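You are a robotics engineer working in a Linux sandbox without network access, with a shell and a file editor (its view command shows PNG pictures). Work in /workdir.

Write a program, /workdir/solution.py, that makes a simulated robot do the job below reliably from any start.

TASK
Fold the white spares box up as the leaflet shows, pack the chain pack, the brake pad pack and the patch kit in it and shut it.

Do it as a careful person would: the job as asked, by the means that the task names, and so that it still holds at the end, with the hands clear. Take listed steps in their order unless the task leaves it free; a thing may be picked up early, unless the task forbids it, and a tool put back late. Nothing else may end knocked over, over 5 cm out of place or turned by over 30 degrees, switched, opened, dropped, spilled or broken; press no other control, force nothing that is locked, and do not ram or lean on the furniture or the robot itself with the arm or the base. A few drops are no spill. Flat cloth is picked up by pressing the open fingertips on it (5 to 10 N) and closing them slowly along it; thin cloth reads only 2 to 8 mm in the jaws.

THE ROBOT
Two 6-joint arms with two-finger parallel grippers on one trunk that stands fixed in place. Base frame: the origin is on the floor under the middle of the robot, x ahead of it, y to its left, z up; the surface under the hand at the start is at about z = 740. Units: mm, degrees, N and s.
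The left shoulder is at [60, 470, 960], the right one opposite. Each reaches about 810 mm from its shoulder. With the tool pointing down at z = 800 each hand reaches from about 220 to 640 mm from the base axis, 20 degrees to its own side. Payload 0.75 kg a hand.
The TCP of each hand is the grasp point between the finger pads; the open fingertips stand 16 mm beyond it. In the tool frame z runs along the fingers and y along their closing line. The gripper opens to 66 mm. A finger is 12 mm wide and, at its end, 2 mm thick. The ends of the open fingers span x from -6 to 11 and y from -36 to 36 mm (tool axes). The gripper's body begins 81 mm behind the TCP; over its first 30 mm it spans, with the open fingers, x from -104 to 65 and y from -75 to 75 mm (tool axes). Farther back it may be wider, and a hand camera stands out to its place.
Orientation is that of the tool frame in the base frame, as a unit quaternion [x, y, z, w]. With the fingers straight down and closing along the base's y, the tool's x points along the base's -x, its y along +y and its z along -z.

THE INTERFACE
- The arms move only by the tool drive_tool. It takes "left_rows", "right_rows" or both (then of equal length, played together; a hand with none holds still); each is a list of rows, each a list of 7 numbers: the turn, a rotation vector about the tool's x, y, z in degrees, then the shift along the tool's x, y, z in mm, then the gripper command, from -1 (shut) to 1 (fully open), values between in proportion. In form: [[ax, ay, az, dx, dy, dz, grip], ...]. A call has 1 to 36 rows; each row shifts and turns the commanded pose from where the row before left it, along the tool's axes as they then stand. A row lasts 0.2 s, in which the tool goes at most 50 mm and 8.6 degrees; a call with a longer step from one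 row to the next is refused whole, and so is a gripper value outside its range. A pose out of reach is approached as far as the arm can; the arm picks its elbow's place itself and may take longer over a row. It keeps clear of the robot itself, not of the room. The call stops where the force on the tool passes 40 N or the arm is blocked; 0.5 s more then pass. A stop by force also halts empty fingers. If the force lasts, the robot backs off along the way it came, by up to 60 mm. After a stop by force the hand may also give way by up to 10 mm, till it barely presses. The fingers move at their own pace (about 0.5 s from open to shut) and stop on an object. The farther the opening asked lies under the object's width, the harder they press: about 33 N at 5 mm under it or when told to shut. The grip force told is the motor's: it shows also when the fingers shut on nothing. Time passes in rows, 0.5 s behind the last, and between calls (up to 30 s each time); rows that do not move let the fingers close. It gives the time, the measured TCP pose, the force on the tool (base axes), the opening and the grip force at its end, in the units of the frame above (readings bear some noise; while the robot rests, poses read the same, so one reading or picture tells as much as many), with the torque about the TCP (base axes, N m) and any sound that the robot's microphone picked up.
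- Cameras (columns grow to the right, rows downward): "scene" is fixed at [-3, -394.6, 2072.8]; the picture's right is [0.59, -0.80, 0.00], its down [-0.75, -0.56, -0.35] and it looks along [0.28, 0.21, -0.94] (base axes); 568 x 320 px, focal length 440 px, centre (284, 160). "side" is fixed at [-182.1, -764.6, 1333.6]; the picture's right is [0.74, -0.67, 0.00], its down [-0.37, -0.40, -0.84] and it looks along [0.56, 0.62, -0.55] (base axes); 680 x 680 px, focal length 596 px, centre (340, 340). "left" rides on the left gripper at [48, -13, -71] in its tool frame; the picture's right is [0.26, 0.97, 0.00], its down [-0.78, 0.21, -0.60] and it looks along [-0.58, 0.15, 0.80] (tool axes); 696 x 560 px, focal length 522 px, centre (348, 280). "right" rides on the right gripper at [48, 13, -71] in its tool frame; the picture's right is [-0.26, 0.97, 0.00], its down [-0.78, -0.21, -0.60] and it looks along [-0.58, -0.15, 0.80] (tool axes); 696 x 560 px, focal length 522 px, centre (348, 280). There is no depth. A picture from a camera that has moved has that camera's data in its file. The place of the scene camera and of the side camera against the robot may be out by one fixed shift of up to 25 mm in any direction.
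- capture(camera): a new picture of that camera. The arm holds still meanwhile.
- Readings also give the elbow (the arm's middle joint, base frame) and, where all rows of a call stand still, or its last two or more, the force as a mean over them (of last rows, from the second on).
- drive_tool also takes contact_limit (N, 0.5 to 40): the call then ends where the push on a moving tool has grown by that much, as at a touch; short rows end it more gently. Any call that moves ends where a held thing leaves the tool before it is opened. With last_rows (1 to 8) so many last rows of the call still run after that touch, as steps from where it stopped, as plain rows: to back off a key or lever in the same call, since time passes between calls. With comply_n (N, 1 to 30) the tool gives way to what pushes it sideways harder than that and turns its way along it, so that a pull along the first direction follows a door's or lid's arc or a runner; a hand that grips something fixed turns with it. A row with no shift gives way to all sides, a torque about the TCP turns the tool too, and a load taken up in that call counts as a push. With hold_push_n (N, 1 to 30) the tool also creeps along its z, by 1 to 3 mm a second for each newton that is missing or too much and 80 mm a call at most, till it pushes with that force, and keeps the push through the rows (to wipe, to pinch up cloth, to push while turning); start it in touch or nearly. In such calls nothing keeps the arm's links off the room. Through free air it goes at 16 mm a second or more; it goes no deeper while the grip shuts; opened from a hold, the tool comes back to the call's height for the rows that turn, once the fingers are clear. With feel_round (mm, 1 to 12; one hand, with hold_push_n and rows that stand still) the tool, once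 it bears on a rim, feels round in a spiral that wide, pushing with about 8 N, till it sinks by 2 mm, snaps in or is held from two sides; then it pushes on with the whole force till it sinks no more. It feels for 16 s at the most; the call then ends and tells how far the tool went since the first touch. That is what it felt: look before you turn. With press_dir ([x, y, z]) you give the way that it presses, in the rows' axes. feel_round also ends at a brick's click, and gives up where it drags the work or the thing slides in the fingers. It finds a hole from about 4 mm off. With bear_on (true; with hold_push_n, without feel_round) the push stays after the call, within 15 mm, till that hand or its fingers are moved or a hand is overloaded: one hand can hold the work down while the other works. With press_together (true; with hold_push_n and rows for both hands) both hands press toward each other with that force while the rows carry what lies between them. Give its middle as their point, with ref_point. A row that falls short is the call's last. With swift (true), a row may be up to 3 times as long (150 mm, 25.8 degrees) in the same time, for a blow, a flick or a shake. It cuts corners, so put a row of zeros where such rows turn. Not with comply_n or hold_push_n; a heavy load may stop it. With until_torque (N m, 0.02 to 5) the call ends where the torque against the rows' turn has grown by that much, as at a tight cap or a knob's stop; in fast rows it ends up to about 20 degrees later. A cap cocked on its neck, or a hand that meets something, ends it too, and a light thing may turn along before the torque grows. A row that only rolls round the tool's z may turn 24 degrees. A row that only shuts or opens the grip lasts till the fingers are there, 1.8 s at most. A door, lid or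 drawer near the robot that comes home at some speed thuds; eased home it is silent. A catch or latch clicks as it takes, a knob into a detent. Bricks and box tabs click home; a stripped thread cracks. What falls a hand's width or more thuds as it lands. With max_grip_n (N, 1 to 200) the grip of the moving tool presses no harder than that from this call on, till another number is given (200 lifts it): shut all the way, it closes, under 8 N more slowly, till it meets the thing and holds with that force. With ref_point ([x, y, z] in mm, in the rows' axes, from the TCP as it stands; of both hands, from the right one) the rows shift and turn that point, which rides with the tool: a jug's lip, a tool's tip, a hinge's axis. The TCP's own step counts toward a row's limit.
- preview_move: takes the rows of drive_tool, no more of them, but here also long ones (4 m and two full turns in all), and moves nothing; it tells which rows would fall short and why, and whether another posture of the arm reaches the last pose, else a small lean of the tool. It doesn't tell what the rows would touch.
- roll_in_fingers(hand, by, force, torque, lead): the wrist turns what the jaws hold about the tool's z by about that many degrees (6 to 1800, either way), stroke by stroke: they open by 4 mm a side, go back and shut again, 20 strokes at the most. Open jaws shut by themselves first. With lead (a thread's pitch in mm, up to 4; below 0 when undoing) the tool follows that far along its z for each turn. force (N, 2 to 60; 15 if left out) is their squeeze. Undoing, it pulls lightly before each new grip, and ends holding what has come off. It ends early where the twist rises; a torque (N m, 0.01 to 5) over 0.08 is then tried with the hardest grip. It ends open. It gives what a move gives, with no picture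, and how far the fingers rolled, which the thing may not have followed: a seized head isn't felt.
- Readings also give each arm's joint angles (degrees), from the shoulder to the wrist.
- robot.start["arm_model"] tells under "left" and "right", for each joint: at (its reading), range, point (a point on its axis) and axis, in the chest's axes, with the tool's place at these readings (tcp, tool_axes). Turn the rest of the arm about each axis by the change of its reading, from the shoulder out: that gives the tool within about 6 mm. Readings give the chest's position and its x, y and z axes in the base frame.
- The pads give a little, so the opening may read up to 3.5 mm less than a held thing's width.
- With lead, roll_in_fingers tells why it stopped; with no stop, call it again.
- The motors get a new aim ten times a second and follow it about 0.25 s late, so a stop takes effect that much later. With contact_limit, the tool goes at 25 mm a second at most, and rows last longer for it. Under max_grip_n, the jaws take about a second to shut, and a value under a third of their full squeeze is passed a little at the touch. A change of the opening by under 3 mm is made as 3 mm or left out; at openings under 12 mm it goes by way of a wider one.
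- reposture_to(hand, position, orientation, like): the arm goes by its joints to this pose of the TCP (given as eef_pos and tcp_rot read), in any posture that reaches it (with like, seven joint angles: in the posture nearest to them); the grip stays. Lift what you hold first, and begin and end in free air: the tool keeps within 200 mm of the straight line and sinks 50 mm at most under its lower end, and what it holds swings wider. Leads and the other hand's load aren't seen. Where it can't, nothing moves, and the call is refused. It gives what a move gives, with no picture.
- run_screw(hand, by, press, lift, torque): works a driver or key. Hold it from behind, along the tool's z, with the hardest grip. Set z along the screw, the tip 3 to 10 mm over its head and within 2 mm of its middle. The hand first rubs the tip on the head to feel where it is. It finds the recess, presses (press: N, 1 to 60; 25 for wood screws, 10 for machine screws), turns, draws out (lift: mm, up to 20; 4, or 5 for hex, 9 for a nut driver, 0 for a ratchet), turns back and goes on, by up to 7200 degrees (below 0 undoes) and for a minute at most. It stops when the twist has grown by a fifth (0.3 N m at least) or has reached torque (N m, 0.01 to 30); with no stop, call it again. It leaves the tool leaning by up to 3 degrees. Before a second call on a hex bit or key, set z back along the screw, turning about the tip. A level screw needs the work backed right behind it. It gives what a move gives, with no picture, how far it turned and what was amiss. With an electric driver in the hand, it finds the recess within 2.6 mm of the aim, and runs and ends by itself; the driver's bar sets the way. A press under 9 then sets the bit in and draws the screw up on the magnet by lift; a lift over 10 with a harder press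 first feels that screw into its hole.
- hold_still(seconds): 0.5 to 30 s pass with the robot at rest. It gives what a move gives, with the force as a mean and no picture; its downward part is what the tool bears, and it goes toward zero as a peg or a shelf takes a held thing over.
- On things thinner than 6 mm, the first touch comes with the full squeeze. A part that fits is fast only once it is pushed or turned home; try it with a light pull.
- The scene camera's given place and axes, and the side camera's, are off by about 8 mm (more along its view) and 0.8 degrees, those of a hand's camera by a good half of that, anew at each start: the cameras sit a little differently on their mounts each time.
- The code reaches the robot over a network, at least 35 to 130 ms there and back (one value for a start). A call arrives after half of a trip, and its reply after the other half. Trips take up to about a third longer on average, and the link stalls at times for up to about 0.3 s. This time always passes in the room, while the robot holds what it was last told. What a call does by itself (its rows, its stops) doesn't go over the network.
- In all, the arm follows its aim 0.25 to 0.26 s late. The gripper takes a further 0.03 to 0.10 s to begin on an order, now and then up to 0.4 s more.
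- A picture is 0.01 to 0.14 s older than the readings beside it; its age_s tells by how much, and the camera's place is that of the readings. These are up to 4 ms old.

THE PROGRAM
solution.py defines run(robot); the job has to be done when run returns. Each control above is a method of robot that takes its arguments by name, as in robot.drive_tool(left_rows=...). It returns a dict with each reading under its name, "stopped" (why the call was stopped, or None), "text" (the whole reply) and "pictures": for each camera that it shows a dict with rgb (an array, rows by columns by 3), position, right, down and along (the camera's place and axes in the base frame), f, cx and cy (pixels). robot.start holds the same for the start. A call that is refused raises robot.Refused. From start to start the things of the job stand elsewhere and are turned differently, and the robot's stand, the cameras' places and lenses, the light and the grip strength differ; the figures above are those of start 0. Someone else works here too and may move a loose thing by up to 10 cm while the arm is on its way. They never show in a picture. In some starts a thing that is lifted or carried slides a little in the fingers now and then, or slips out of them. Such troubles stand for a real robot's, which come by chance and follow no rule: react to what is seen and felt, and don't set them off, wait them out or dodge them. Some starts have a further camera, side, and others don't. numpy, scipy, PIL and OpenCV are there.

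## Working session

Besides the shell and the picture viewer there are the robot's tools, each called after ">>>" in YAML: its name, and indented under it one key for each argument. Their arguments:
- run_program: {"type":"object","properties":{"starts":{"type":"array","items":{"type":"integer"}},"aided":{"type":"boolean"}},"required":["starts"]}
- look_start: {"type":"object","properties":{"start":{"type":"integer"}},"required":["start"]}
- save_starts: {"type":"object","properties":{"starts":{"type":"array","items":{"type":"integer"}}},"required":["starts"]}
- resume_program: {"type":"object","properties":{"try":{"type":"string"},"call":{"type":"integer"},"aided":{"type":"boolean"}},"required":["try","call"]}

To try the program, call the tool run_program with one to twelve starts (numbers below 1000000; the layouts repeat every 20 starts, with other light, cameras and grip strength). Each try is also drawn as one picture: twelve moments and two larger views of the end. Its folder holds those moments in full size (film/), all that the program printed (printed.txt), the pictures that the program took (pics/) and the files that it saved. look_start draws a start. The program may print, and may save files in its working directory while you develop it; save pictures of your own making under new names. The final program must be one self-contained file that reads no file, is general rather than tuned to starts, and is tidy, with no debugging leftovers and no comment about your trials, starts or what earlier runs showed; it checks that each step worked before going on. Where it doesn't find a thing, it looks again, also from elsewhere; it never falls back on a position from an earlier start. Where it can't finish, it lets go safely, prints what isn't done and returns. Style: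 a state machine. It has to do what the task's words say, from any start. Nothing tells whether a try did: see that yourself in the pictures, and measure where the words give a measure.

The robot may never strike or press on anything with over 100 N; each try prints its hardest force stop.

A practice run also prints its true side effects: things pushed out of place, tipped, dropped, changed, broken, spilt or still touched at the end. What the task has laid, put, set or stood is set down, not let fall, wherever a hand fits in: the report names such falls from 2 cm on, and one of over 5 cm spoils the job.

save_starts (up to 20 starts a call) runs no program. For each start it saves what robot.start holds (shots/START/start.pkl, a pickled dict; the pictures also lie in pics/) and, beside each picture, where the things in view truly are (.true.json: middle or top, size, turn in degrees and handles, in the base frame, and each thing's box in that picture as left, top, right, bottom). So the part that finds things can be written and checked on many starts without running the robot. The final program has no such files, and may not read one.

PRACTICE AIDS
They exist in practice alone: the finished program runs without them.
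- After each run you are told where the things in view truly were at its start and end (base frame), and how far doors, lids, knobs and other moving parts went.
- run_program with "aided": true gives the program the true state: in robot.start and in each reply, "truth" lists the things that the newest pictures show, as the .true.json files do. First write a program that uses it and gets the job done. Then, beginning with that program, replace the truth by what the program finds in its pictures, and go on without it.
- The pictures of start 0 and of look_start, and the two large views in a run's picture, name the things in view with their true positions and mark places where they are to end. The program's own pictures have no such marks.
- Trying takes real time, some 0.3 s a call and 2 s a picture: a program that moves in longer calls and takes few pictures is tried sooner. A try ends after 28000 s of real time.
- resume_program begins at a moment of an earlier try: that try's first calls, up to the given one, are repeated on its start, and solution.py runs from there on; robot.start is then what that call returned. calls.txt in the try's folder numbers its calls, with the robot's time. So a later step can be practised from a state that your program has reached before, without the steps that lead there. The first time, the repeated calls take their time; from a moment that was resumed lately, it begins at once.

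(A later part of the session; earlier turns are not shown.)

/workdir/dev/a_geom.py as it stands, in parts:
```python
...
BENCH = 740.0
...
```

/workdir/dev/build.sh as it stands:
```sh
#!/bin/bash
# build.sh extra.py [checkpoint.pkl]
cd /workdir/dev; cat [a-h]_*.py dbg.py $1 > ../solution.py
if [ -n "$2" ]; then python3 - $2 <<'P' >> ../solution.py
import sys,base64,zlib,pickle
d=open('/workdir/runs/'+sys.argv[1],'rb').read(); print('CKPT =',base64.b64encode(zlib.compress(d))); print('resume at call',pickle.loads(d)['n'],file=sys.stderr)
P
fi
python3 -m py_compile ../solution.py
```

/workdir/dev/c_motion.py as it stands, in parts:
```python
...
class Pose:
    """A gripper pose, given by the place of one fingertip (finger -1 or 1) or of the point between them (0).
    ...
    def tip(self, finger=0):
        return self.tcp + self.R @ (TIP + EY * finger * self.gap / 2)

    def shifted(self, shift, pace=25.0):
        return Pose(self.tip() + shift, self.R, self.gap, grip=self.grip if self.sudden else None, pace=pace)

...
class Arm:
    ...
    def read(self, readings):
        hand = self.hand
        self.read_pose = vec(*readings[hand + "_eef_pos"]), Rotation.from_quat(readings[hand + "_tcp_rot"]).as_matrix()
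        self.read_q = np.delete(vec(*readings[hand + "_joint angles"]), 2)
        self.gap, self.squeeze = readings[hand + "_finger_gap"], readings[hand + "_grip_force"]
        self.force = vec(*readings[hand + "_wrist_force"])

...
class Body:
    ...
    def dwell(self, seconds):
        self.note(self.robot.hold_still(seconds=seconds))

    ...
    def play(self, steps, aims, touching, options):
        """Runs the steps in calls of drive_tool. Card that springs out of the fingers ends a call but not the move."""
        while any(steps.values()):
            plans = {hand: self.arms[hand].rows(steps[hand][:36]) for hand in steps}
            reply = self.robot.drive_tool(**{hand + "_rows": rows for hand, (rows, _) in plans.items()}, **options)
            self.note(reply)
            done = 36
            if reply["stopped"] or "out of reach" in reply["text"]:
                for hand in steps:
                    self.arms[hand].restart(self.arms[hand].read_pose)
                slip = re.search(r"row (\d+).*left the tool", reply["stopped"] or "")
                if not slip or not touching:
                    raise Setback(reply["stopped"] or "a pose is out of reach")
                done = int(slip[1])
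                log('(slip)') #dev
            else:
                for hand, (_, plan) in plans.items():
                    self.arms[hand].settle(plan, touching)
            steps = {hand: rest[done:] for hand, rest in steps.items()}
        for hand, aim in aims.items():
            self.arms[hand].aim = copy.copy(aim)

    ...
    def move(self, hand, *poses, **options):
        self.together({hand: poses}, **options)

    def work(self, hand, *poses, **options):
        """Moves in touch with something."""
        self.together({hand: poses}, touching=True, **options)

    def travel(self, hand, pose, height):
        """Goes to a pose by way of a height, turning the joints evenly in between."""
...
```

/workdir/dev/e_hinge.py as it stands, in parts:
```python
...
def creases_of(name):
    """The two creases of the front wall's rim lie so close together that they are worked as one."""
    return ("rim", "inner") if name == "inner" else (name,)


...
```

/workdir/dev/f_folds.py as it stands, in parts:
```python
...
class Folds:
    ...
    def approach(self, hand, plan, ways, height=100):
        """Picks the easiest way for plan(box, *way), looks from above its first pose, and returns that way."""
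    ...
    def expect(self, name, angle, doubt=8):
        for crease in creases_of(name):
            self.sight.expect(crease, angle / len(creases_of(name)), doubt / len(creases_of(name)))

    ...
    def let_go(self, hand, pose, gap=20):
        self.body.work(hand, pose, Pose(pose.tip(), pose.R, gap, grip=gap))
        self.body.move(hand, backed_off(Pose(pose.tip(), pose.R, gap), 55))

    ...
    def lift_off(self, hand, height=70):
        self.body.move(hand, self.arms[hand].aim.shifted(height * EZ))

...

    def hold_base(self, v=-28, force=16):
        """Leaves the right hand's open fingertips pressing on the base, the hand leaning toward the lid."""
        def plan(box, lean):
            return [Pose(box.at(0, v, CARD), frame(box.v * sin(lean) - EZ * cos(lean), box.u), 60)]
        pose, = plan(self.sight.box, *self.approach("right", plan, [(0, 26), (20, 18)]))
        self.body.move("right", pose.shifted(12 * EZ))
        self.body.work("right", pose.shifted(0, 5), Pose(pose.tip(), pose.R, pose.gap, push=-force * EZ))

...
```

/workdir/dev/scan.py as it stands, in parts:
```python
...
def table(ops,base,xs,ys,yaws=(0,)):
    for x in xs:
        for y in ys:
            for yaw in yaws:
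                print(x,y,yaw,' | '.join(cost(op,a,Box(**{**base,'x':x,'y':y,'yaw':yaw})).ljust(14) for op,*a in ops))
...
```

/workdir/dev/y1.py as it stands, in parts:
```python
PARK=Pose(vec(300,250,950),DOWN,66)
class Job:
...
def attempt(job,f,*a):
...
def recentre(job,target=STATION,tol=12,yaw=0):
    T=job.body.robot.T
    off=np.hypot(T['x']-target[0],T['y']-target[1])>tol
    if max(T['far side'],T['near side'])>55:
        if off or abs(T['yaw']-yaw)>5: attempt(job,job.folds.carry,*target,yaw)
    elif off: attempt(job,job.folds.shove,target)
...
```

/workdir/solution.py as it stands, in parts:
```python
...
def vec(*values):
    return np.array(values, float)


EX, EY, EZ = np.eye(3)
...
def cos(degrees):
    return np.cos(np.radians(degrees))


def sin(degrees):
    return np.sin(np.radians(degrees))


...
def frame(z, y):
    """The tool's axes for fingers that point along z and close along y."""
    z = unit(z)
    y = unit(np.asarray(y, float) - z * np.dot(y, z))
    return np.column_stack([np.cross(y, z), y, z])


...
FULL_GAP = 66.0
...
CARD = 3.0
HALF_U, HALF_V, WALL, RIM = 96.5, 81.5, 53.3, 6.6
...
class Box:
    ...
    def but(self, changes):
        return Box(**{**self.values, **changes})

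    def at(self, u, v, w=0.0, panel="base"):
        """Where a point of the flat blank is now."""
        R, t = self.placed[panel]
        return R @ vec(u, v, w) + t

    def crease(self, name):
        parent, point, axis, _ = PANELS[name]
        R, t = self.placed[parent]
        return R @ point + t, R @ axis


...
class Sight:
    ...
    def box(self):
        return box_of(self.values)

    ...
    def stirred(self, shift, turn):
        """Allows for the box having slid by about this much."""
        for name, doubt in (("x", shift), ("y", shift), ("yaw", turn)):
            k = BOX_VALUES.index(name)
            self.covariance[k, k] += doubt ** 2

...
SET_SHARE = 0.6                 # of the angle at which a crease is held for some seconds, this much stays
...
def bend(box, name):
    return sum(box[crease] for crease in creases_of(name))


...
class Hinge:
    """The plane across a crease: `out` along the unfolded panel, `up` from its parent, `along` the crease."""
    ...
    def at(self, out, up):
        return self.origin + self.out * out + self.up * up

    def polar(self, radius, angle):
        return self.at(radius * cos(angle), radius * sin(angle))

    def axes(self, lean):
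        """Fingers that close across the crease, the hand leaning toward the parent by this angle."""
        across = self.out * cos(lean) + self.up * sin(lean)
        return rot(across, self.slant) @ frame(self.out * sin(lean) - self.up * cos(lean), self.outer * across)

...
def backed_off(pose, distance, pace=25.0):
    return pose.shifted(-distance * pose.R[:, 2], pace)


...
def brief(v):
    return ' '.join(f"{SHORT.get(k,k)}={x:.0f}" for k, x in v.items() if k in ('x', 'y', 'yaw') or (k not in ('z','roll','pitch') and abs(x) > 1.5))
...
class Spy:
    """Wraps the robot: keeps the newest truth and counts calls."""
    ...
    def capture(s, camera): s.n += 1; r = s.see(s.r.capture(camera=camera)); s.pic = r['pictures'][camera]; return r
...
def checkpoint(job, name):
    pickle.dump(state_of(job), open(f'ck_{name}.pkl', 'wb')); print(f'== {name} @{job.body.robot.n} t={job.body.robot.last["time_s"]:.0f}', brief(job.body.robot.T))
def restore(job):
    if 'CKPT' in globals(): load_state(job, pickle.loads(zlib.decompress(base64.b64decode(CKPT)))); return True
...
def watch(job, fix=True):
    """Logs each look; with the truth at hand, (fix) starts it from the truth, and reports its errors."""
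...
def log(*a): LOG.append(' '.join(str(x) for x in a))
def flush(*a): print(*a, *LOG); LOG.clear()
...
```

View /workdir/start0/pics/000_side.png

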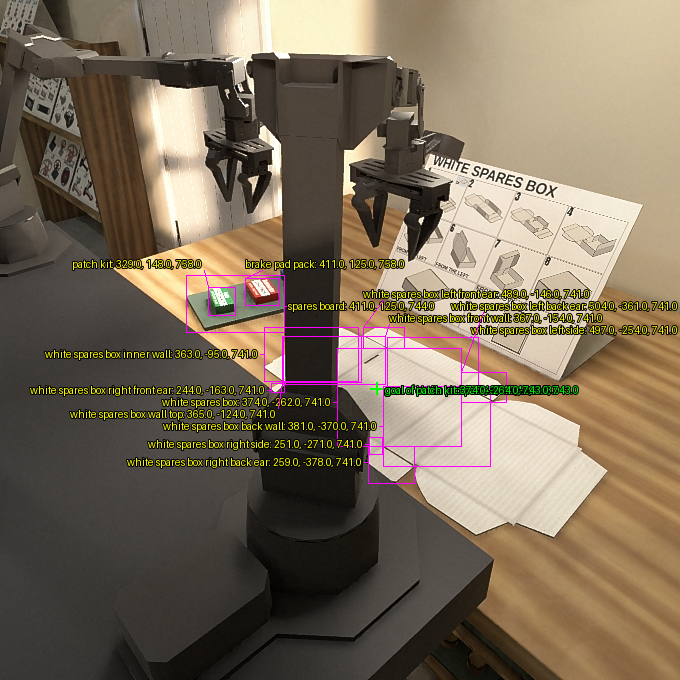

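```bash
cd /workdir; tail -8 runs/045_start0/calls.txt | cut -c1-600; ls runs/045_start0/film
```

```text
221 588.3 s drive_tool
222 589.3 s drive_tool
223 592.8 s hold_still
224 592.9 s capture
225 593.7 s drive_tool
226 595.0 s drive_tool
227 597.4 s drive_tool
228 598.2 s drive_tool
00_572s.png
01_572s.png
02_572s.png
03_572s.png
04_572s.png
05_572s.png
06_598s.png
07_598s.png
08_598s.png
09_598s.png
10_598s.png
11_598s.png
```

View /workdir/runs/045_start0/film.png

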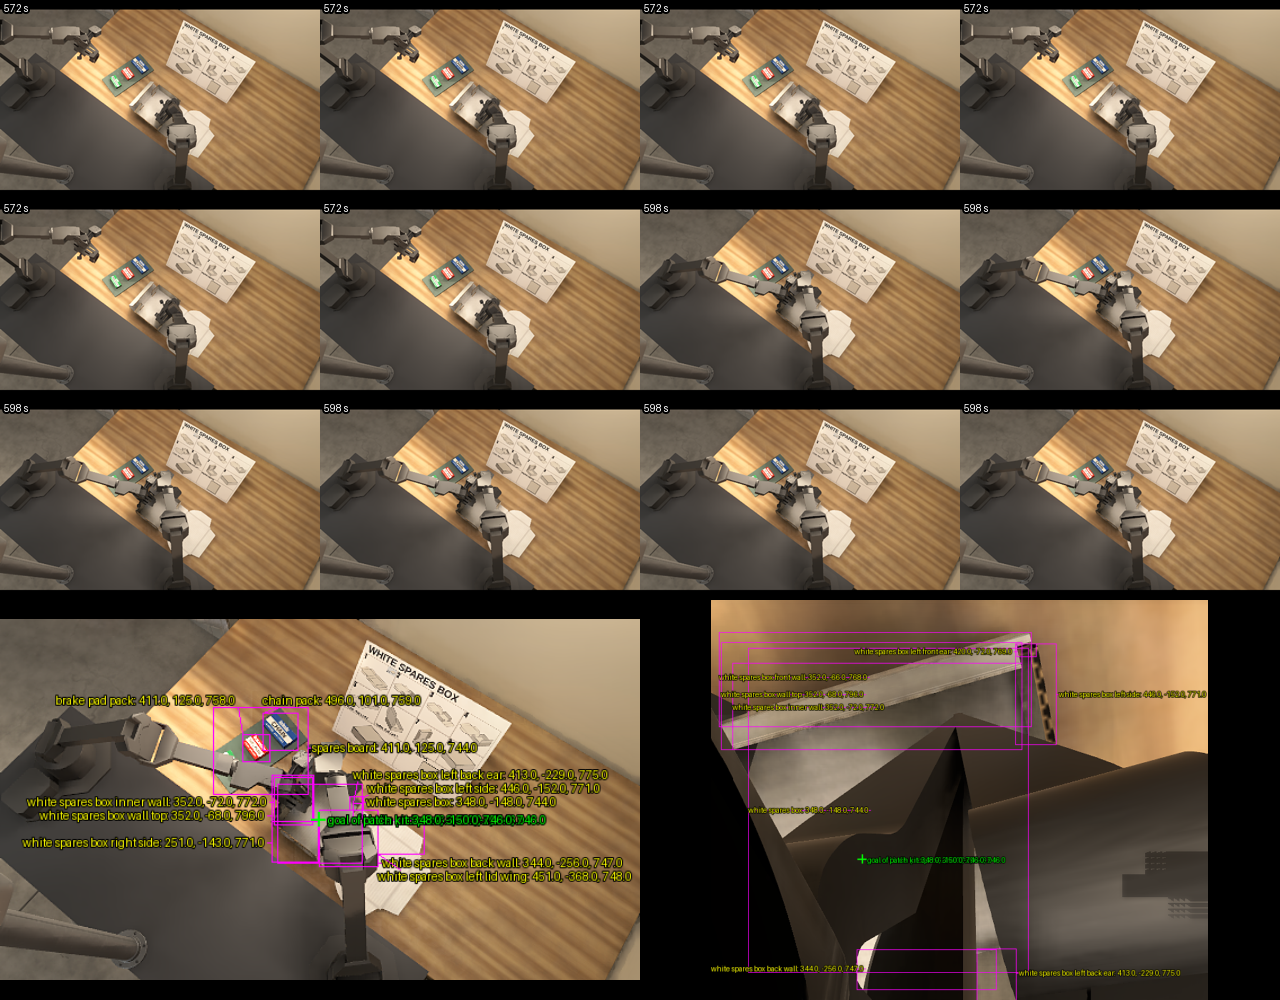

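```bash
cd /workdir/runs; grep -h " inner -> " 0{2,3,4}*/printed.txt | cut -c1-220 | tail -50; for r in 042 043 044; do echo == $r; cat ${r}_start0/printed.txt | cut -c1-200; done
```

```text
thumb inner -> 3.6 [76 0 1 0 ] 0:g?61 -0,1,0/g60/N10/A-5/F16 -0,5,4/g49/N0/A-4/F18
thumb inner -> 11.1 [76 0 1 0 ] 8:g?62 -0,5,4/g60/N10/A-7/F17 -0,23,34/g52/N11/A-5/F18
thumb inner -> 21.5 [75 0 1 0 ] 18:g?62 -0,8,11/g60/N10/A-10/F18 -0,23,50/g49/N6/A-7/F17
thumb inner -> 48.4 [75 0 1 0 ] 29:g?62 -0,15,33/g50/N8/A-16/F22 -0,25,94/g26/N0/A-17/F22
fold_ inner -> 57.0 [72 0 1 0 ] a37 pk146 -0,19,113/g24/N2/A-33/F14
fold_ inner -> 71.3 [57 0 1 0 ] a45 pk158 -0,20,140/g24/N0/A-42/F10
fold_ inner -> 82.6 [67 0 1 0 ] a58 pk180 -0,25,155/g32/N0/A-57/F22
fold_ inner -> 55.2 [72 0 1 0 ] a37 pk146 -0,19,109/g24/N2/A-33/F14
fold_ inner -> 71.3 [57 0 1 0 ] a43 pk158 -0,20,140/g23/N0/A-40/F11
thumb inner -> -0.8 [79 0 1 0 ] 0:g?61 -0,0,-0/g60/N10/A-5/F19 -0,4,-1/g49/N0/A-3/F17
thumb inner -> 6.5 [79 0 1 0 ] 3:g?62 -0,4,-1/g60/N10/A-6/F18 -0,26,26/g53/N12/A-3/F20
thumb inner -> 13.7 [79 0 1 0 ] 13:g?62 -0,8,7/g60/N10/A-8/F18 -0,29,35/g50/N5/A-3/F16
thumb inner -> 31.9 [79 0 1 0 ] 23:g?62 -0,10,14/g60/N10/A-13/F19 !! stopped in row 8 (right hand): the held thing left the tool; the comma
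fold_ inner -> 64.7 [77 0 1 0 ] a24 pk146 -0,18,121/g15/N0/A-19/F13
fold_ inner -> 70.5 [61 0 1 0 ] a53 pk158 -0,22,137/g31/N0/A-49/F18
thumb inner -> 13.7 [80 0 1 0 ] 0:g?61 -0,0,-0/g58/N10/A-3/F16 -0,12,37/g52/N9/A-4/F18
thumb inner -> 24.4 [80 0 1 0 ] 14:g?62 -0,0,14/g59/N10/A-7/F17 -0,9,55/g47/N7/A-5/F16
thumb inner -> 43.2 [79 0 1 0 ] 25:g?62 -0,1,25/g59/N10/A-12/F18 -0,12,86/g38/N0/A-13/F19
fold_ inner -> 69.3 [79 0 1 0 ] a26 pk146 -0,9,136/g16/N0/A-23/F11
fold_ inner -> 75.7 [60 0 1 0 ] a49 pk158 -0,10,145/g27/N0/A-45/F17
fold_ inner -> 92.5 [69 0 1 0 ] a55 pk169 -0,13,155/g30/N4/A-51/F18
== 042
stopped in row 5 (left hand): the force on the tool passed its limit at 50 N (the readings are from after the stop); the commanded pose is now the measured one
[111 -20 1 -10 ] 
 0 x=348 y=-143 yaw=-3 front=91 FS=92 NS=90 inner=108 FFE=124 FBE=88 NFE=118 NBE=88 g20.3 N33 [-6.6 20.7 28.8] [-15.   71.1  57.5] 
== 043
a pose is out of reach
[115 -20 1 -10 ] 
 -1 x=347 y=-143 yaw=-3 front=83 FS=82 NS=82 rim=3 inner=93 FFE=88 FBE=88 NFE=88 NBE=88 g66.1 N0 [-2.9  9.4  0.3] [-19.4  63.   61.9]  (slip) 
 -1 x=347 y=-143 yaw=-3 front=85 FS=84 NS=84 rim=4 inner=110 FFE=89 FBE=88 NFE=89 NBE=88 g31.1 N2 [-2.8  5.9  0. ] [-15.6  72.4  46.3]  
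 0 x=348 y=-152 yaw=-2 front=90 FS=86 NS=86 rim=16 inner=129 FFE=90 FBE=88 NFE=90 NBE=88 g16.1 N12 [-4.5  9.4  8.9] [-14.7  74.5  46.2]  
 1 x=348 y=-151 yaw=-2 front=90 FS=87 NS=87 rim=17 inner=130 FFE=90 FBE=88 NFE=90 NBE=88 g18.9 N12 [-0.9 -0.8 16.9] [-15.1  73.4  39.4]  
 2 x=348 y=-151 yaw=-3 front=90 FS=87 NS=87 rim=24 inner=129 FFE=90 FBE=88 NFE=90 NBE=88 g16.1 N27 [-3.8  9.9 12.2] [-15.7  74.8  38.8]  
 3 x=348 y=-153 yaw=-3 front=90 FS=88 NS=88 rim=50 inner=124 FFE=90 FBE=88 NFE=90 NBE=88 g9.1 N33 [-2.6  3.8 10.6] [-14.6  78.   38. ] 
== 044
[107 -20 1 -10 ] 
 -1 x=347 y=-143 yaw=-3 front=83 FS=82 NS=82 rim=3 inner=93 FFE=88 FBE=88 NFE=88 NBE=88 g66.1 N0 [-3.   9.9  1. ] [-18.8  62.6  57.4]  
 -1 x=347 y=-143 yaw=-3 front=90 FS=82 NS=82 rim=4 inner=111 FFE=90 FBE=88 NFE=90 NBE=88 g41.3 N1 [-2.7  7.7  3. ] [-16.8  65.1  38.2]  
 0 x=347 y=-143 yaw=-3 front=90 FS=85 NS=85 rim=28 inner=117 FFE=90 FBE=88 NFE=90 NBE=88 g25.5 N29 [-1.6  7.4 20.2] [-15.9  70.1  32.7]  
 2 x=347 y=-143 yaw=-3 front=90 FS=86 NS=86 rim=35 inner=122 FFE=90 FBE=88 NFE=90 NBE=88 g18.2 N26 [-3.5 12.8 21.3] [-15.6  73.6  31.5]  
 3 x=348 y=-143 yaw=-3 front=90 FS=88 NS=88 rim=59 inner=121 FFE=90 FBE=88 NFE=90 NBE=88 g8.0 N29 [-7.  16.9 20.5] [-16.2  78.1  26.5] 
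== rolled @231 t=605 x=346 y=-145 yaw=-3 front=52 FS=85 NS=84 rim=28 inner=86 FFE=87 FBE=88 NFE=86 NBE=88
```

```bash
cd /workdir/dev
python3 - <<'E'
s=open('f_folds.py').read()
i=s.index('    def hold_base(')
s=s[:i]+'''    def pin(self, spot, panel, gap, leans, force=16):
        """Leaves the right hand's fingertips pressing on a flat panel, side by side, the hand leaning toward the lid."""
        def plan(box, lean):
            return [Pose(box.but({"front": 0}).at(*spot, CARD, panel), frame(box.v * sin(lean) - EZ * cos(lean), box.u), gap)]
        pose, = plan(self.sight.box, *self.approach("right", plan, [(20 * k, lean) for k, lean in enumerate(leans)]))
        self.body.move("right", pose.shifted(12 * EZ))
        self.body.work("right", pose.shifted(0, 5), Pose(pose.tip(), pose.R, pose.gap, push=-force * EZ))

    def lever_rim(self, goal=100):
        """A finger of the left hand goes under the inner wall and levers it up, which bends the rim's first crease."""
        def plan(box, along, flip, slant):
            hinge = Hinge(box, "inner", along, flip, slant)
            R = hinge.axes(-41)
            poses = [Pose(hinge.at(72, 14), R, FULL_GAP, hinge.outer), Pose(hinge.at(64, 3), R, FULL_GAP, hinge.outer, pace=6),
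                     Pose(hinge.at(38, 3), R, FULL_GAP, hinge.outer, pace=8)]
            for t in np.linspace(0.12, 1, 9):
                angle = goal * t
                poses.append(Pose(hinge.polar(36 + 10 * t, angle) - hinge.out * RIM / 2 * t, R, FULL_GAP - 40 * min(1, 1.5 * t), hinge.outer,
                                  5 * (hinge.up * cos(angle) - hinge.out * sin(angle)), pace=8))
            return poses
        ways = [(abs(slant), -42, flip, slant) for flip in (1, -1) for slant in (0, -10, -20)]
        poses = plan(self.sight.box, *self.approach("left", plan, ways))
        self.sight.stirred(4, 2)
        self.body.move("left", *poses[:2])
        def show(): T = self.body.robot.T; log(f"{T['front']:.0f},{T['rim']:.0f},{T['inner']:.0f}") #dev
        self.body.work("left", *poses[2:5], max_grip_n=200)
        show() #dev
        self.body.work("left", *poses[5:8])
        show() #dev
        self.body.work("left", *poses[8:])
        show() #dev
        self.body.dwell(8)
        show(); self.body.robot.capture(camera='side') #dev
        self.sight.expect("rim", SET_SHARE * (goal - 30), 8)
        self.sight.expect("inner", SET_SHARE * 30, 8)
        self.body.work("left", poses[-3], poses[-5], backed_off(poses[-5], 50))
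        self.lift_off("left")

    def roll_front(self):
        """The left hand pushes the front wall up, turns the inner wall down over the ears and squeezes its tabs home."""
        def plan(box, along, flip, slant):
            hinge, steepest = Hinge(box, "front", along, flip), -46
            poses = [Pose(box.but({"front": angle}).at(along, HALF_V + 34, 0, "front"), hinge.axes(steepest), FULL_GAP,
                          hinge.outer, -3 * hinge.out * (angle > 70), pace=12) for angle in np.linspace(box["front"] - 14, 84, 8)]
            for t in np.linspace(0, 1, 10):
                turned = bend(box, "inner") + (178 - bend(box, "inner")) * t + 50 * t * (1 - t)
                rolled = box.but({"front": 81 + 7 * t ** 2, "rim": 80, "inner": turned - 80})
                behind = rolled.at(along, HALF_V + 30 - 16 * t, 0, "front")
                across = behind - rolled.at(along, HALF_V + WALL + RIM + 36 + 5 * t, 0, "inner")
                hinge.slant, lean = slant * t, np.degrees(np.arctan2(across @ hinge.up, across @ hinge.out))
                poses.append(Pose(behind, hinge.axes(np.clip(lean, steepest, -2)), max(14, np.linalg.norm(across)), hinge.outer,
                                  -2 * hinge.out - 6 * t * hinge.up, pace=6))
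            return [poses[0].shifted(35 * hinge.out + 12 * hinge.up)] + poses
        ways = [(abs(slant) + abs(along) / 3, along, flip, slant)
                for along in (0, -20) for flip in (1, -1) for slant in (0, -10, -20)]
        poses = plan(self.sight.box, *self.approach("left", plan, ways))
        self.sight.stirred(5, 2)
        self.body.move("left", poses[0])
        def show(k): T = self.body.robot.T; log('\\n', k, brief(T), f'g{self.arms["left"].gap:.1f} N{self.arms["left"].squeeze:.0f}', self.arms['left'].force, self.sight.box.R.T @ (self.arms['left'].pose().tip(0) - vec(T['x'], T['y'], 740)), self.body.heard) #dev
        self.body.work("left", *poses[1:9], max_grip_n=200)
        show(-1) #dev
        self.body.work("left", *poses[9:13])
        show(-1) #dev
        self.body.work("left", *poses[13:])
        show(0) #dev
        R, foot = poses[-1].R, poses[-1].tip()
        self.body.work("left", Pose(foot, R, 10, grip=0, push=-5 * EZ), Pose(foot, R, 10, grip=0, push=-5 * EZ))
        show(2) #dev
        self.body.dwell(4); self.body.robot.capture(camera='right')
        show(3) #dev
        self.let_go("left", Pose(foot, R, 10, grip=0), 24)
'''
open('f_folds.py','w').write(s)
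s=open('c_motion.py').read()
s=s.replace('''                if not slip or not touching:
''','''                if not slip or not touching:
                    log(reply["text"][:260]) #dev
''')
open('c_motion.py','w').write(s)
E
cat y0.py > y1.py; cat >> y1.py <<'E'
def run(robot):
    job=Job(Spy(robot)); watch(job); r=job.body.robot; F=job.folds
    restore(job); T=r.T
    for k in range(5):
        if T['rim']+T['inner']>=13: break
        attempt(job,F.thumb_stroke,'inner')
    checkpoint(job,'lifted')
    try:
        F.pin((0,115),'front',0,(25,18),20); F.lever_rim(); F.lift_off('right'); job.body.travel('left',PARK,900)
    except Setback as e: print(e); return
    finally: flush(brief(T))
    checkpoint(job,'levered')
    attempt(job,F.fold_over,'inner',160)
    checkpoint(job,'inner')
E
./build.sh y1.py 040_start0/ck_ears.pkl; grep -n "==" ../runs/040_start0/printed.txt; tail -12 ../runs/040_start0/solution.py | cut -c1-200 | grep -v CKPT; cat > s1.py <<'E'
exec(open('scan.py').read())
base={'far side':83,'near side':83,'rim':6,'inner':9,**{f'{a} {b} ear':88 for a in('far','near') for b in ('front','back')}}
table([('pin',(0,115),'front',0,(25,18)),('lever_rim',)],base,(350,372,395),(-260,-240,-220),(0,))
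E
python3 s1.py
```

```text
9:== ears @159 t=428 x=365 y=-241 yaw=-4 FS=83 NS=83 FFE=89 FBE=89 NFE=86 NBE=89
15:== roll @187 t=500 x=364 y=-272 yaw=-1 FS=83 NS=83 rim=3 inner=76 FFE=89 FBE=89 NFE=86 NBE=89
22:== front @221 t=574 x=346 y=-137 yaw=-3 FS=83 NS=84 rim=2 inner=76 FFE=88 FBE=87 NFE=86 NBE=86
    for k in range(4):
        if T['front']<28: attempt(job,F.thumb_stroke,'front')
    recentre(job,vec(345,-134),yaw=-3)
    attempt(job,F.hold_base,-28)
    checkpoint(job,'front')
    try: F.roll_front()
    except Setback as e: print(e); return
    finally: flush()
    F.lift_off('left'); F.lift_off('right'); job.body.travel('left',PARK,900)
    r.capture(camera='side')
    checkpoint(job,'rolled')
350 -260 0 16 25          | 34 -42 1 0    
350 -240 0 16 25          | 36 -42 1 0    
350 -220 0 15 25          | 38 -42 1 0    
372 -260 0 15 25          | 31 -42 1 0    
372 -240 0 14 25          | 33 -42 1 0    
372 -220 0 13 25          | 34 -42 1 0    
395 -260 0 13 25          | 29 -42 1 0    
395 -240 0 12 25          | 30 -42 1 0    
395 -220 0 12 25          | 30 -42 1 0    resume at call 159
```

>>> resume_program:
  try: "040_start0"
  call: 159
  aided: true

```text
start 0: the program ran to its end; ended at 507 s after 28 calls; force stops 0; side effects: none; picture: runs/046_start0/film.png
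truly, at the start (base frame, mm): white spares box middle [374.0, -262.0, 741.0], turned -176.0 degrees; chain pack middle [496.0, 101.0, 759.0], turned -104.0 degrees; white spares box inside top [374.0, -264.0, 743.0], turned -176.0 degrees; brake pad pack middle [411.0, 125.0, 758.0], turned -108.0 degrees; patch kit middle [329.0, 148.0, 758.0], turned -111.0 degrees; spares board middle [411.0, 125.0, 744.0], turned -106.0 degrees; white spares box front wall middle [367.0, -154.0, 741.0], turned to -0.0 degrees (shut 90.0, open 0.0); white spares box left side middle [497.0, -254.0, 741.0], turned to 0.0 degrees (shut 90.0, open 0.0); white spares box back wall middle [381.0, -370.0, 741.0], turned to -0.0 degrees (shut 90.0, open 0.0); white spares box right side middle [251.0, -271.0, 741.0], turned to 0.0 degrees (shut 90.0, open 0.0); white spares box wall top middle [365.0, -124.0, 741.0], turned to -0.0 degrees (shut 90.0, open 0.0); white spares box inner wall middle [363.0, -95.0, 741.0], turned to -0.0 degrees (shut 90.0, open 0.0); white spares box left front ear middle [489.0, -146.0, 741.0], turned to -0.0 degrees (shut 90.0, open 0.0); white spares box left back ear middle [504.0, -361.0, 741.0], turned to 0.0 degrees (shut 90.0, open 0.0); white spares box right front ear middle [244.0, -163.0, 741.0], turned to -0.0 degrees (shut 90.0, open 0.0); white spares box right back ear middle [259.0, -378.0, 741.0], turned to 0.0 degrees (shut 90.0, open 0.0)
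truly, at the end (base frame, mm): white spares box middle [363.0, -262.0, 742.0], turned 179.0 degrees; chain pack middle [496.0, 101.0, 759.0], turned -104.0 degrees; white spares box inside top [363.0, -263.0, 743.0], turned 179.0 degrees; brake pad pack middle [411.0, 125.0, 758.0], turned -108.0 degrees; patch kit middle [329.0, 148.0, 758.0], turned -111.0 degrees; white spares box inner wall middle [366.0, -114.0, 771.0], turned to 17.7 degrees (shut 90.0, open 0.0); white spares box wall top middle [366.0, -125.0, 744.0], turned to 51.7 degrees (shut 90.0, open 0.0); white spares box front wall middle [365.0, -153.0, 742.0], turned to -0.0 degrees (shut 90.0, open 0.0); white spares box left front ear middle [435.0, -185.0, 771.0], turned to 88.8 degrees (shut 90.0, open 0.0); white spares box right front ear middle [294.0, -180.0, 771.0], turned to 86.1 degrees (shut 90.0, open 0.0); white spares box left side middle [462.0, -264.0, 768.0], turned to 83.3 degrees (shut 90.0, open 0.0); white spares box right side middle [263.0, -259.0, 768.0], turned to 82.9 degrees (shut 90.0, open 0.0); white spares box left back ear middle [431.0, -342.0, 771.0], turned to 88.8 degrees (shut 90.0, open 0.0); white spares box right back ear middle [290.0, -339.0, 771.0], turned to 88.8 degrees (shut 90.0, open 0.0); spares board middle [411.0, 125.0, 744.0], turned -106.0 degrees; white spares box back wall middle [360.0, -370.0, 742.0], turned to -0.0 degrees (shut 90.0, open 0.0)
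truly, parts that move: white spares box front wall turns from 90 (shut) to 0 (open) degrees: -0 at the start, -2.5 to 0.9 on the way, -0 at the end; white spares box left side turns from 90 (shut) to 0 (open) degrees: 0 at the start, 0 to 141.3 on the way, 83.3 at the end; white spares box back wall turns from 90 (shut) to 0 (open) degrees: -0 at the start, -0.5 to 0.7 on the way, -0 at the end; white spares box right side turns from 90 (shut) to 0 (open) degrees: 0 at the start, 0 to 140.2 on the way, 82.9 at the end; white spares box wall top turns from 90 (shut) to 0 (open) degrees: -0 at the start, -0 to 90.4 on the way, 51.7 at the end; white spares box inner wall turns from 90 (shut) to 0 (open) degrees: -0 at the start, -0 to 36 on the way, 17.7 at the end; white spares box left front ear turns from 90 (shut) to 0 (open) degrees: -0 at the start, -10.8 to 150 on the way, 88.8 at the end; white spares box left back ear turns from 90 (shut) to 0 (open) degrees: 0 at the start, -11 to 150.2 on the way, 88.8 at the end
thumb inner -> 13.5 [80 0 1 0 ] 0:g?61 -0,0,0/g58/N9/A-3/F16 -0,12,36/g52/N10/A-4/F18
== lifted @165 t=446 x=366 y=-247 yaw=-2 FS=83 NS=83 inner=14 FFE=89 FBE=89 NFE=86 NBE=89
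x=364 y=-249 yaw=-2 FS=83 NS=83 rim=44 inner=18 FFE=89 FBE=89 NFE=86 NBE=89 [15 25 ] [30 -42 1 0 ] -0,9,24 -0,20,34 -0,76,36 -0,78,35
== levered @181 t=481 x=364 y=-249 yaw=-2 FS=83 NS=83 rim=44 inner=18 FFE=89 FBE=89 NFE=86 NBE=89
fold_ inner -> 17.7 [63 0 1 0 ] a39 pk150 -0,90,27/g25/N2/A-36/F10
== inner @187 t=507 x=363 y=-262 yaw=-1 FS=83 NS=83 rim=52 inner=18 FFE=89 FBE=89 NFE=86 NBE=89
```

```bash
cd /workdir/dev; python3 - <<'E'
s=open('f_folds.py').read()
i=s.index('    def lever_rim('); j=s.index('    def roll_front(')
s=s[:i]+'''    def lever_inner_wall(self, goal, along):
        """A finger of the left hand goes under the inner wall and levers it over, which bends the rim first."""
        def bent(box, angle):
            rim = np.clip(angle - 34, angle / 3, 90)
            return box.but({"rim": rim, "inner": angle - rim})

        def plan(box, flip, slant):
            hinge, first = Hinge(box, "inner", along, flip, slant), max(0, bend(box, "inner") - 25)
            R, poses = hinge.axes(-41), []
            for angle in np.linspace(first, goal, 11):
                tip = bent(box, angle).at(along, HALF_V + WALL + RIM + 33 + 9 * min(1, angle / 100), 0, "inner")
                tip[2] = max(tip[2], BENCH + 3)
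                gap = FULL_GAP - (40 * min(1, angle / 65) if along else 0)
                poses.append(Pose(tip, R, gap, hinge.outer, 3 * (hinge.up * cos(angle) - hinge.out * sin(angle)) * (angle > first), pace=8))
            return [poses[0].shifted(36 * hinge.out + 11 * hinge.up), poses[0].shifted(27 * hinge.out, 6)] + poses
        poses = plan(self.sight.box, *self.approach("left", plan, [(abs(slant), flip, slant) for flip in (1, -1) for slant in (0, -10, -20)]))
        self.sight.stirred(4, 2)
        self.body.move("left", *poses[:2])
        def show(): T = self.body.robot.T; log(f"{T['front']:.0f},{T['rim']:.0f},{T['inner']:.0f}") #dev
        self.body.work("left", *poses[2:8], max_grip_n=200)
        show() #dev
        self.body.work("left", *poses[8:])
        show() #dev
        self.body.dwell(8)
        show(); self.body.robot.capture(camera='side') #dev
        for name in creases_of("inner"):
            self.sight.expect(name, SET_SHARE * bent(self.sight.box, goal)[name], 6)
        self.body.work("left", *poses[-2:-9:-1], backed_off(poses[-8], 45))
        self.lift_off("left")

'''+s[j:]
open('f_folds.py','w').write(s)
E
cat y0.py > y1.py; cat >> y1.py <<'E'
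def run(robot):
    job=Job(Spy(robot)); watch(job); r=job.body.robot; F=job.folds
    restore(job); T=r.T
    try:
        F.pin((0,-28),'base',60,(26,18)); F.lever_inner_wall(156,0); F.lift_off('right'); job.body.travel('left',PARK,900)
    except Setback as e: print(e); return
    finally: flush(brief(T))
    checkpoint(job,'inner')
    for k in range(4):
        if T['front']<26: attempt(job,F.thumb_stroke,'front')
    recentre(job,vec(345,-134),yaw=-3)
    attempt(job,F.pin,(0,-28),'base',60,(26,18))
    checkpoint(job,'front')
    try: F.roll_front()
    except Setback as e: print(e); return
    finally: flush()
    F.lift_off('left'); F.lift_off('right'); job.body.travel('left',PARK,900)
    r.capture(camera='side')
    checkpoint(job,'rolled')
E
./build.sh y1.py 046_start0/ck_levered.pkl
```

```text
resume at call 181
```

>>> resume_program:
  try: "046_start0"
  call: 181
  aided: true

```text
start 0: the program ran to its end; ended at 601 s after 53 calls; force stops 0; side effects: none; picture: runs/047_start0/film.png
truly, at the start (base frame, mm): white spares box middle [374.0, -262.0, 741.0], turned -176.0 degrees; chain pack middle [496.0, 101.0, 759.0], turned -104.0 degrees; white spares box inside top [374.0, -264.0, 743.0], turned -176.0 degrees; brake pad pack middle [411.0, 125.0, 758.0], turned -108.0 degrees; patch kit middle [329.0, 148.0, 758.0], turned -111.0 degrees; spares board middle [411.0, 125.0, 744.0], turned -106.0 degrees; white spares box front wall middle [367.0, -154.0, 741.0], turned to -0.0 degrees (shut 90.0, open 0.0); white spares box left side middle [497.0, -254.0, 741.0], turned to 0.0 degrees (shut 90.0, open 0.0); white spares box back wall middle [381.0, -370.0, 741.0], turned to -0.0 degrees (shut 90.0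, open 0.0); white spares box right side middle [251.0, -271.0, 741.0], turned to 0.0 degrees (shut 90.0, open 0.0); white spares box wall top middle [365.0, -124.0, 741.0], turned to -0.0 degrees (shut 90.0, open 0.0); white spares box inner wall middle [363.0, -95.0, 741.0], turned to -0.0 degrees (shut 90.0, open 0.0); white spares box left front ear middle [489.0, -146.0, 741.0], turned to -0.0 degrees (shut 90.0, open 0.0); white spares box left back ear middle [504.0, -361.0, 741.0], turned to 0.0 degrees (shut 90.0, open 0.0); white spares box right front ear middle [244.0, -163.0, 741.0], turned to -0.0 degrees (shut 90.0, open 0.0); white spares box right back ear middle [259.0, -378.0, 741.0], turned to 0.0 degrees (shut 90.0, open 0.0)
truly, at the end (base frame, mm): white spares box middle [343.0, -134.0, 742.0], turned 178.0 degrees; chain pack middle [496.0, 101.0, 759.0], turned -104.0 degrees; white spares box inside top [343.0, -135.0, 743.0], turned 178.0 degrees; brake pad pack middle [411.0, 125.0, 758.0], turned -108.0 degrees; patch kit middle [329.0, 148.0, 758.0], turned -111.0 degrees; white spares box left back ear middle [410.0, -219.0, 771.0], turned to 79.8 degrees (shut 90.0, open 0.0); white spares box right back ear middle [269.0, -214.0, 771.0], turned to 81.4 degrees (shut 90.0, open 0.0); white spares box left side middle [442.0, -137.0, 768.0], turned to 84.7 degrees (shut 90.0, open 0.0); white spares box inner wall middle [346.0, -47.0, 797.0], turned to 33.0 degrees (shut 90.0, open 0.0); white spares box back wall middle [339.0, -242.0, 742.0], turned to -0.0 degrees (shut 90.0, open 0.0); white spares box right side middle [243.0, -130.0, 768.0], turned to 83.4 degrees (shut 90.0, open 0.0); white spares box right front ear middle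 [275.0, -51.0, 771.0], turned to 86.5 degrees (shut 90.0, open 0.0); white spares box front wall middle [346.0, -35.0, 762.0], turned to 50.7 degrees (shut 90.0, open 0.0); white spares box wall top middle [347.0, -21.0, 785.0], turned to 75.2 degrees (shut 90.0, open 0.0); white spares box lid middle [336.0, -345.0, 741.0], turned to 0.0 degrees (shut 90.0, open 0.0); white spares box left lid wing middle [448.0, -352.0, 742.0], turned to 0.3 degrees (shut 90.0, open 0.0)
truly, parts that move: white spares box front wall turns from 90 (shut) to 0 (open) degrees: -0 at the start, -0.1 to 90.9 on the way, 50.7 at the end; white spares box left side turns from 90 (shut) to 0 (open) degrees: 0 at the start, 0 to 90.5 on the way, 84.7 at the end; white spares box back wall turns from 90 (shut) to 0 (open) degrees: -0 at the start, -0 to -0 on the way, -0 at the end; white spares box right side turns from 90 (shut) to 0 (open) degrees: 0 at the start, 0 to 90.5 on the way, 83.4 at the end; white spares box wall top turns from 90 (shut) to 0 (open) degrees: -0 at the start, -0 to 127.9 on the way, 75.2 at the end; white spares box inner wall turns from 90 (shut) to 0 (open) degrees: -0 at the start, -0 to 61.6 on the way, 33 at the end; white spares box left front ear turns from 90 (shut) to 0 (open) degrees: -0 at the start, -0 to 103.3 on the way, 88.4 at the end; white spares box left back ear turns from 90 (shut) to 0 (open) degrees: 0 at the start, 0 to 89.2 on the way, 79.8 at the end
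x=364 y=-249 yaw=-2 FS=83 NS=83 rim=75 inner=18 FFE=89 FBE=82 NFE=86 NBE=83 [19 26 ] [54 1 -10 ] 8,69,25 2,128,30 2,128,30
== inner @196 t=517 x=364 y=-249 yaw=-2 FS=83 NS=83 rim=75 inner=18 FFE=89 FBE=82 NFE=86 NBE=83
thumb front -> 16.9 [80 0 1 0 ] -0:g?67 -0,77,18/g61/N10/A-4/F22 41,93,18/g51/N3/A-5/F18
thumb front -> 34.0 [80 0 1 0 ] 17:g?68 17,76,18/g58/N10/A-5/F26 70,76,17/g45/N7/A-5/F16
carry 345.0 -> x=344 y=-135 yaw=-3 front=34 FS=83 NS=83 rim=76 inner=17 FFE=89 FBE=82 NFE=86 NBE=83 [13 1 0 -1 0 ] g1.8
pin (0, -28) -> x=344 y=-134 yaw=-3 front=34 FS=83 NS=83 rim=76 inner=17 FFE=89 FBE=81 NFE=86 NBE=82 [20 26 ]
== front @218 t=572 x=344 y=-134 yaw=-3 front=34 FS=83 NS=83 rim=76 inner=17 FFE=89 FBE=81 NFE=86 NBE=82
[110 -20 1 -10 ] 
 -1 x=344 y=-134 yaw=-3 front=79 FS=83 NS=83 rim=71 inner=17 FFE=92 FBE=81 NFE=92 NBE=81 g66.1 N0 [-4.6 10.5  2.8] [-18.5  65.   57.1]  
 -1 x=344 y=-134 yaw=-3 front=91 FS=88 NS=88 rim=64 inner=41 FFE=103 FBE=81 NFE=103 NBE=81 g39.2 N6 [-4.3 14.9 13.9] [-16.8  63.4  45. ]  (slip) 
 0 x=345 y=-134 yaw=-3 front=90 FS=90 NS=90 rim=98 inner=61 FFE=90 FBE=81 NFE=90 NBE=81 g18.9 N32 [ 4.3 -4.5  3.4] [-14.7  73.4  27.6]  
 2 x=345 y=-135 yaw=-3 front=90 FS=90 NS=90 rim=98 inner=61 FFE=90 FBE=81 NFE=90 NBE=81 g18.9 N32 [-0.2  1.6  7.5] [-15.   73.8  27.8]  
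 3 x=345 y=-135 yaw=-3 front=89 FS=90 NS=90 rim=98 inner=62 FFE=90 FBE=81 NFE=90 NBE=81 g18.5 N30 [0.6 1.1 7.8] [-14.7  74.1  27.8] 
== rolled @234 t=601 x=343 y=-134 yaw=-2 front=51 FS=85 NS=83 rim=75 inner=33 FFE=88 FBE=80 NFE=86 NBE=81
```

```bash
cd /workdir/dev; python3 - <<'E'
s=open('f_folds.py').read()
i=s.index('    def roll_front(')
s=s[:i]+'''    def roll_front(self):
        """The left hand pushes the front wall up, turns the inner wall down over the ears and squeezes its tabs home."""
        def plan(box, along, flip, slant):
            hinge, steepest = Hinge(box, "front", along, flip), -46
            poses = [Pose(box.but({"front": angle}).at(along, HALF_V + 34, 0, "front"), hinge.axes(steepest), FULL_GAP,
                          hinge.outer, -3 * hinge.out * (angle > 70), pace=12) for angle in np.linspace(box["front"] - 14, 84, 8)]
            for t in np.linspace(0, 1, 10):
                turned = bend(box, "inner") + (178 - bend(box, "inner")) * t + 60 * t * (1 - t)
                rim = box["rim"] + (60 - box["rim"]) * t ** 2
                rolled = box.but({"front": 81 + 7 * t ** 2, "rim": rim, "inner": turned - rim})
                behind = rolled.at(along, HALF_V + 30 - 16 * t, 0, "front")
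                across = behind - rolled.at(along, HALF_V + WALL + RIM + 40 + 5 * t, 0, "inner")
                hinge.slant, lean = slant * t, np.degrees(np.arctan2(across @ hinge.up, across @ hinge.out))
                poses.append(Pose(behind, hinge.axes(np.clip(lean, steepest, -2)), max(14, np.linalg.norm(across)), hinge.outer,
                                  -2 * hinge.out - 6 * t * hinge.up, pace=6))
            return [poses[0].shifted(35 * hinge.out + 12 * hinge.up)] + poses
        ways = [(abs(slant), -45, 1, slant) for slant in (0, -10, -20)]
        poses = plan(self.sight.box, *self.approach("left", plan, ways))
        self.sight.stirred(5, 2)
        self.body.move("left", poses[0])
        def show(k): T = self.body.robot.T; log('\\n', k, brief(T), f'g{self.arms["left"].gap:.1f} N{self.arms["left"].squeeze:.0f}', self.arms['left'].force, self.arms['right'].force, self.sight.box.R.T @ (self.arms['left'].pose().tip(0) - vec(T['x'], T['y'], 740)), self.body.heard) #dev
        self.body.work("left", *poses[1:9], max_grip_n=200)
        self.body.work("left", *poses[9:13])
        self.body.work("left", *poses[13:])
        R, foot = poses[-1].R, poses[-1].tip()
        self.body.work("left", Pose(foot, R, 10, grip=0, push=-5 * EZ), Pose(foot, R, 10, grip=0, push=-5 * EZ))
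        self.body.dwell(4)
        show(3) #dev
        self.body.work("left", Pose(foot, R, 10, grip=13, push=-2 * EZ))
        self.body.dwell(1)
        show(4) #dev
        box = self.sight.box
        self.body.work("left", Pose(foot, R, 10, grip=8, push=-2 * EZ))
        self.lift_off("right", 80)
        show(4) #dev
        ridge = self.arms["left"].pose().tip()
        top = box.at(80, (ridge - box.origin) @ box.v + 4, 57)
        axes = frame(box.v * sin(42) - EZ * cos(42), box.u)
        self.body.move("right", Pose(top + 25 * EZ - 70 * box.v, axes, 0), Pose(top + 14 * EZ, axes, 0, pace=10))
        for force in (4, 10, 16, 22, 28, 33):
            self.body.work("right", Pose(top, axes, 0, push=-force * EZ, pace=5))
            self.body.dwell(2); self.body.robot.capture(camera='right')
            show(force); log(self.arms['right'].pose().tip() - top) #dev
            if self.body.heard: break
        self.let_go("left", Pose(foot, R, 10, grip=10), 24)
        show(6) #dev
        self.body.work("right", Pose(top, axes, 0))
'''
open('f_folds.py','w').write(s)
E
cat y0.py > y1.py; cat >> y1.py <<'E'
def run(robot):
    job=Job(Spy(robot)); watch(job); r=job.body.robot; F=job.folds
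    restore(job); T=r.T
    try: F.roll_front()
    except Setback as e: print(e); return
    finally: flush()
    F.lift_off('left'); F.lift_off('right'); job.body.travel('left',PARK,900)
    r.capture(camera='side')
    checkpoint(job,'rolled')
E
./build.sh y1.py 041_start0/ck_front.pkl
```

```text
resume at call 215
```

>>> resume_program:
  try: "041_start0"
  call: 215
  aided: true

```text
start 0: the program ran to its end; ended at 634 s after 38 calls; force stops 0; side effects: none; picture: runs/048_start0/film.png
truly, at the start (base frame, mm): white spares box middle [374.0, -262.0, 741.0], turned -176.0 degrees; chain pack middle [496.0, 101.0, 759.0], turned -104.0 degrees; white spares box inside top [374.0, -264.0, 743.0], turned -176.0 degrees; brake pad pack middle [411.0, 125.0, 758.0], turned -108.0 degrees; patch kit middle [329.0, 148.0, 758.0], turned -111.0 degrees; spares board middle [411.0, 125.0, 744.0], turned -106.0 degrees; white spares box front wall middle [367.0, -154.0, 741.0], turned to -0.0 degrees (shut 90.0, open 0.0); white spares box left side middle [497.0, -254.0, 741.0], turned to 0.0 degrees (shut 90.0, open 0.0); white spares box back wall middle [381.0, -370.0, 741.0], turned to -0.0 degrees (shut 90.0, open 0.0); white spares box right side middle [251.0, -271.0, 741.0], turned to 0.0 degrees (shut 90.0, open 0.0); white spares box wall top middle [365.0, -124.0, 741.0], turned to -0.0 degrees (shut 90.0, open 0.0); white spares box inner wall middle [363.0, -95.0, 741.0], turned to -0.0 degrees (shut 90.0, open 0.0); white spares box left front ear middle [489.0, -146.0, 741.0], turned to -0.0 degrees (shut 90.0, open 0.0); white spares box left back ear middle [504.0, -361.0, 741.0], turned to 0.0 degrees (shut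 90.0, open 0.0); white spares box right front ear middle [244.0, -163.0, 741.0], turned to -0.0 degrees (shut 90.0, open 0.0); white spares box right back ear middle [259.0, -378.0, 741.0], turned to 0.0 degrees (shut 90.0, open 0.0)
truly, at the end (base frame, mm): white spares box middle [343.0, -153.0, 742.0], turned 176.0 degrees; chain pack middle [496.0, 101.0, 759.0], turned -104.0 degrees; white spares box inside top [343.0, -155.0, 743.0], turned 176.0 degrees; brake pad pack middle [411.0, 125.0, 758.0], turned -108.0 degrees; patch kit middle [329.0, 148.0, 758.0], turned -111.0 degrees; white spares box left front ear middle [418.0, -78.0, 771.0], turned to 86.7 degrees (shut 90.0, open 0.0); white spares box inner wall middle [349.0, -63.0, 797.0], turned to 81.7 degrees (shut 90.0, open 0.0); white spares box wall top middle [350.0, -39.0, 787.0], turned to 30.5 degrees (shut 90.0, open 0.0); white spares box left side middle [441.0, -160.0, 768.0], turned to 84.7 degrees (shut 90.0, open 0.0); white spares box front wall middle [349.0, -55.0, 763.0], turned to 52.1 degrees (shut 90.0, open 0.0); white spares box right front ear middle [278.0, -68.0, 771.0], turned to 86.3 degrees (shut 90.0, open 0.0); white spares box left back ear middle [407.0, -237.0, 771.0], turned to 88.5 degrees (shut 90.0, open 0.0); white spares box right side middle [243.0, -146.0, 768.0], turned to 83.4 degrees (shut 90.0, open 0.0); white spares box right back ear middle [267.0, -227.0, 771.0], turned to 88.5 degrees (shut 90.0, open 0.0); white spares box back wall middle [335.0, -261.0, 741.0], turned to -0.0 degrees (shut 90.0, open 0.0); spares board middle [411.0, 125.0, 744.0], turned -106.0 degrees
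truly, parts that move: white spares box front wall turns from 90 (shut) to 0 (open) degrees: -0 at the start, -0 to 90.5 on the way, 52.1 at the end; white spares box left side turns from 90 (shut) to 0 (open) degrees: 0 at the start, 0 to 88.1 on the way, 84.7 at the end; white spares box back wall turns from 90 (shut) to 0 (open) degrees: -0 at the start, -1.2 to -0 on the way, -0 at the end; white spares box right side turns from 90 (shut) to 0 (open) degrees: 0 at the start, 0 to 88.1 on the way, 83.4 at the end; white spares box wall top turns from 90 (shut) to 0 (open) degrees: -0 at the start, -0 to 62.5 on the way, 30.5 at the end; white spares box inner wall turns from 90 (shut) to 0 (open) degrees: -0 at the start, -0 to 123.2 on the way, 81.7 at the end; white spares box left front ear turns from 90 (shut) to 0 (open) degrees: -0 at the start, -0 to 90.4 on the way, 86.7 at the end; white spares box left back ear turns from 90 (shut) to 0 (open) degrees: 0 at the start, 0 to 88.5 on the way, 88.5 at the end
[106 -45 1 0 ] 
 3 x=348 y=-143 yaw=-3 front=90 FS=88 NS=88 rim=59 inner=121 FFE=90 FBE=88 NFE=90 NBE=88 g8.0 N25 [-4.2 14.7 21.6] [-0.7 -3.1 23.3] [-41.4  78.3  27.6]  
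 4 x=348 y=-143 yaw=-2 front=90 FS=88 NS=88 rim=53 inner=121 FFE=90 FBE=88 NFE=90 NBE=88 g13.3 N3 [-3.1  7.8  4.6] [-1.3 -3.5 22.4] [-44.5  76.3  14.4]  
 4 x=344 y=-147 yaw=-3 front=90 FS=88 NS=88 rim=59 inner=120 FFE=90 FBE=88 NFE=90 NBE=88 g8.4 N19 [-1.6  3.4  0.6] [-0.6  0.1 -3.6] [-43.6  79.3  14.4]  
 4 x=344 y=-147 yaw=-3 front=90 FS=88 NS=88 rim=60 inner=120 FFE=90 FBE=88 NFE=90 NBE=88 g8.4 N18 [-1.2  2.8  1.2] [-2.2 -0.3  5.9] [-43.8  79.3  14.4]  [-1.7  3.9  1.9] 
 10 x=344 y=-147 yaw=-3 front=90 FS=88 NS=88 rim=60 inner=120 FFE=90 FBE=88 NFE=90 NBE=88 g8.4 N18 [0.  1.9 0.3] [-2.3 -0.4 12.5] [-43.8  79.3  14.4]  [-1.9  3.3  1.4] 
 16 x=344 y=-147 yaw=-3 front=90 FS=88 NS=88 rim=60 inner=120 FFE=90 FBE=88 NFE=90 NBE=88 g8.4 N19 [-0.3 -0.1  0.6] [-1.   2.4 17.6] [-44.1  78.6  13.9]  [-2.4  3.   1.2] 
 22 x=343 y=-147 yaw=-3 front=90 FS=88 NS=88 rim=60 inner=119 FFE=90 FBE=88 NFE=90 NBE=88 g8.4 N18 [-0.7  1.3  0.2] [ 2.   6.9 21.9] [-43.6  78.9  13.9]  [-1.7  2.8  1. ] 
 28 x=343 y=-147 yaw=-3 front=90 FS=88 NS=88 rim=61 inner=119 FFE=90 FBE=88 NFE=90 NBE=88 g8.4 N19 [-0.4  0.7  1.1] [ 2.4  6.  28.3] [-43.6  78.9  13.9]  [-1.7  2.8  1. ] 
 33 x=343 y=-148 yaw=-3 front=90 FS=88 NS=88 rim=62 inner=118 FFE=90 FBE=88 NFE=90 NBE=88 g8.4 N19 [-0.4  0.2  0.3] [ 3.1  7.8 32.9] [-43.6  79.1  13.9]  [-1.7  2.8  1. ] 
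 6 x=343 y=-148 yaw=-3 front=90 FS=88 NS=88 rim=62 inner=93 FFE=90 FBE=88 NFE=90 NBE=88 g24.5 N0 [ 0.8 -0.4 -2.9] [ 3.3  6.6 33. ] [-42.9  80.2  67.5] 
== rolled @253 t=634 x=343 y=-153 yaw=-4 front=52 FS=85 NS=83 rim=30 inner=82 FFE=87 FBE=88 NFE=86 NBE=88
```

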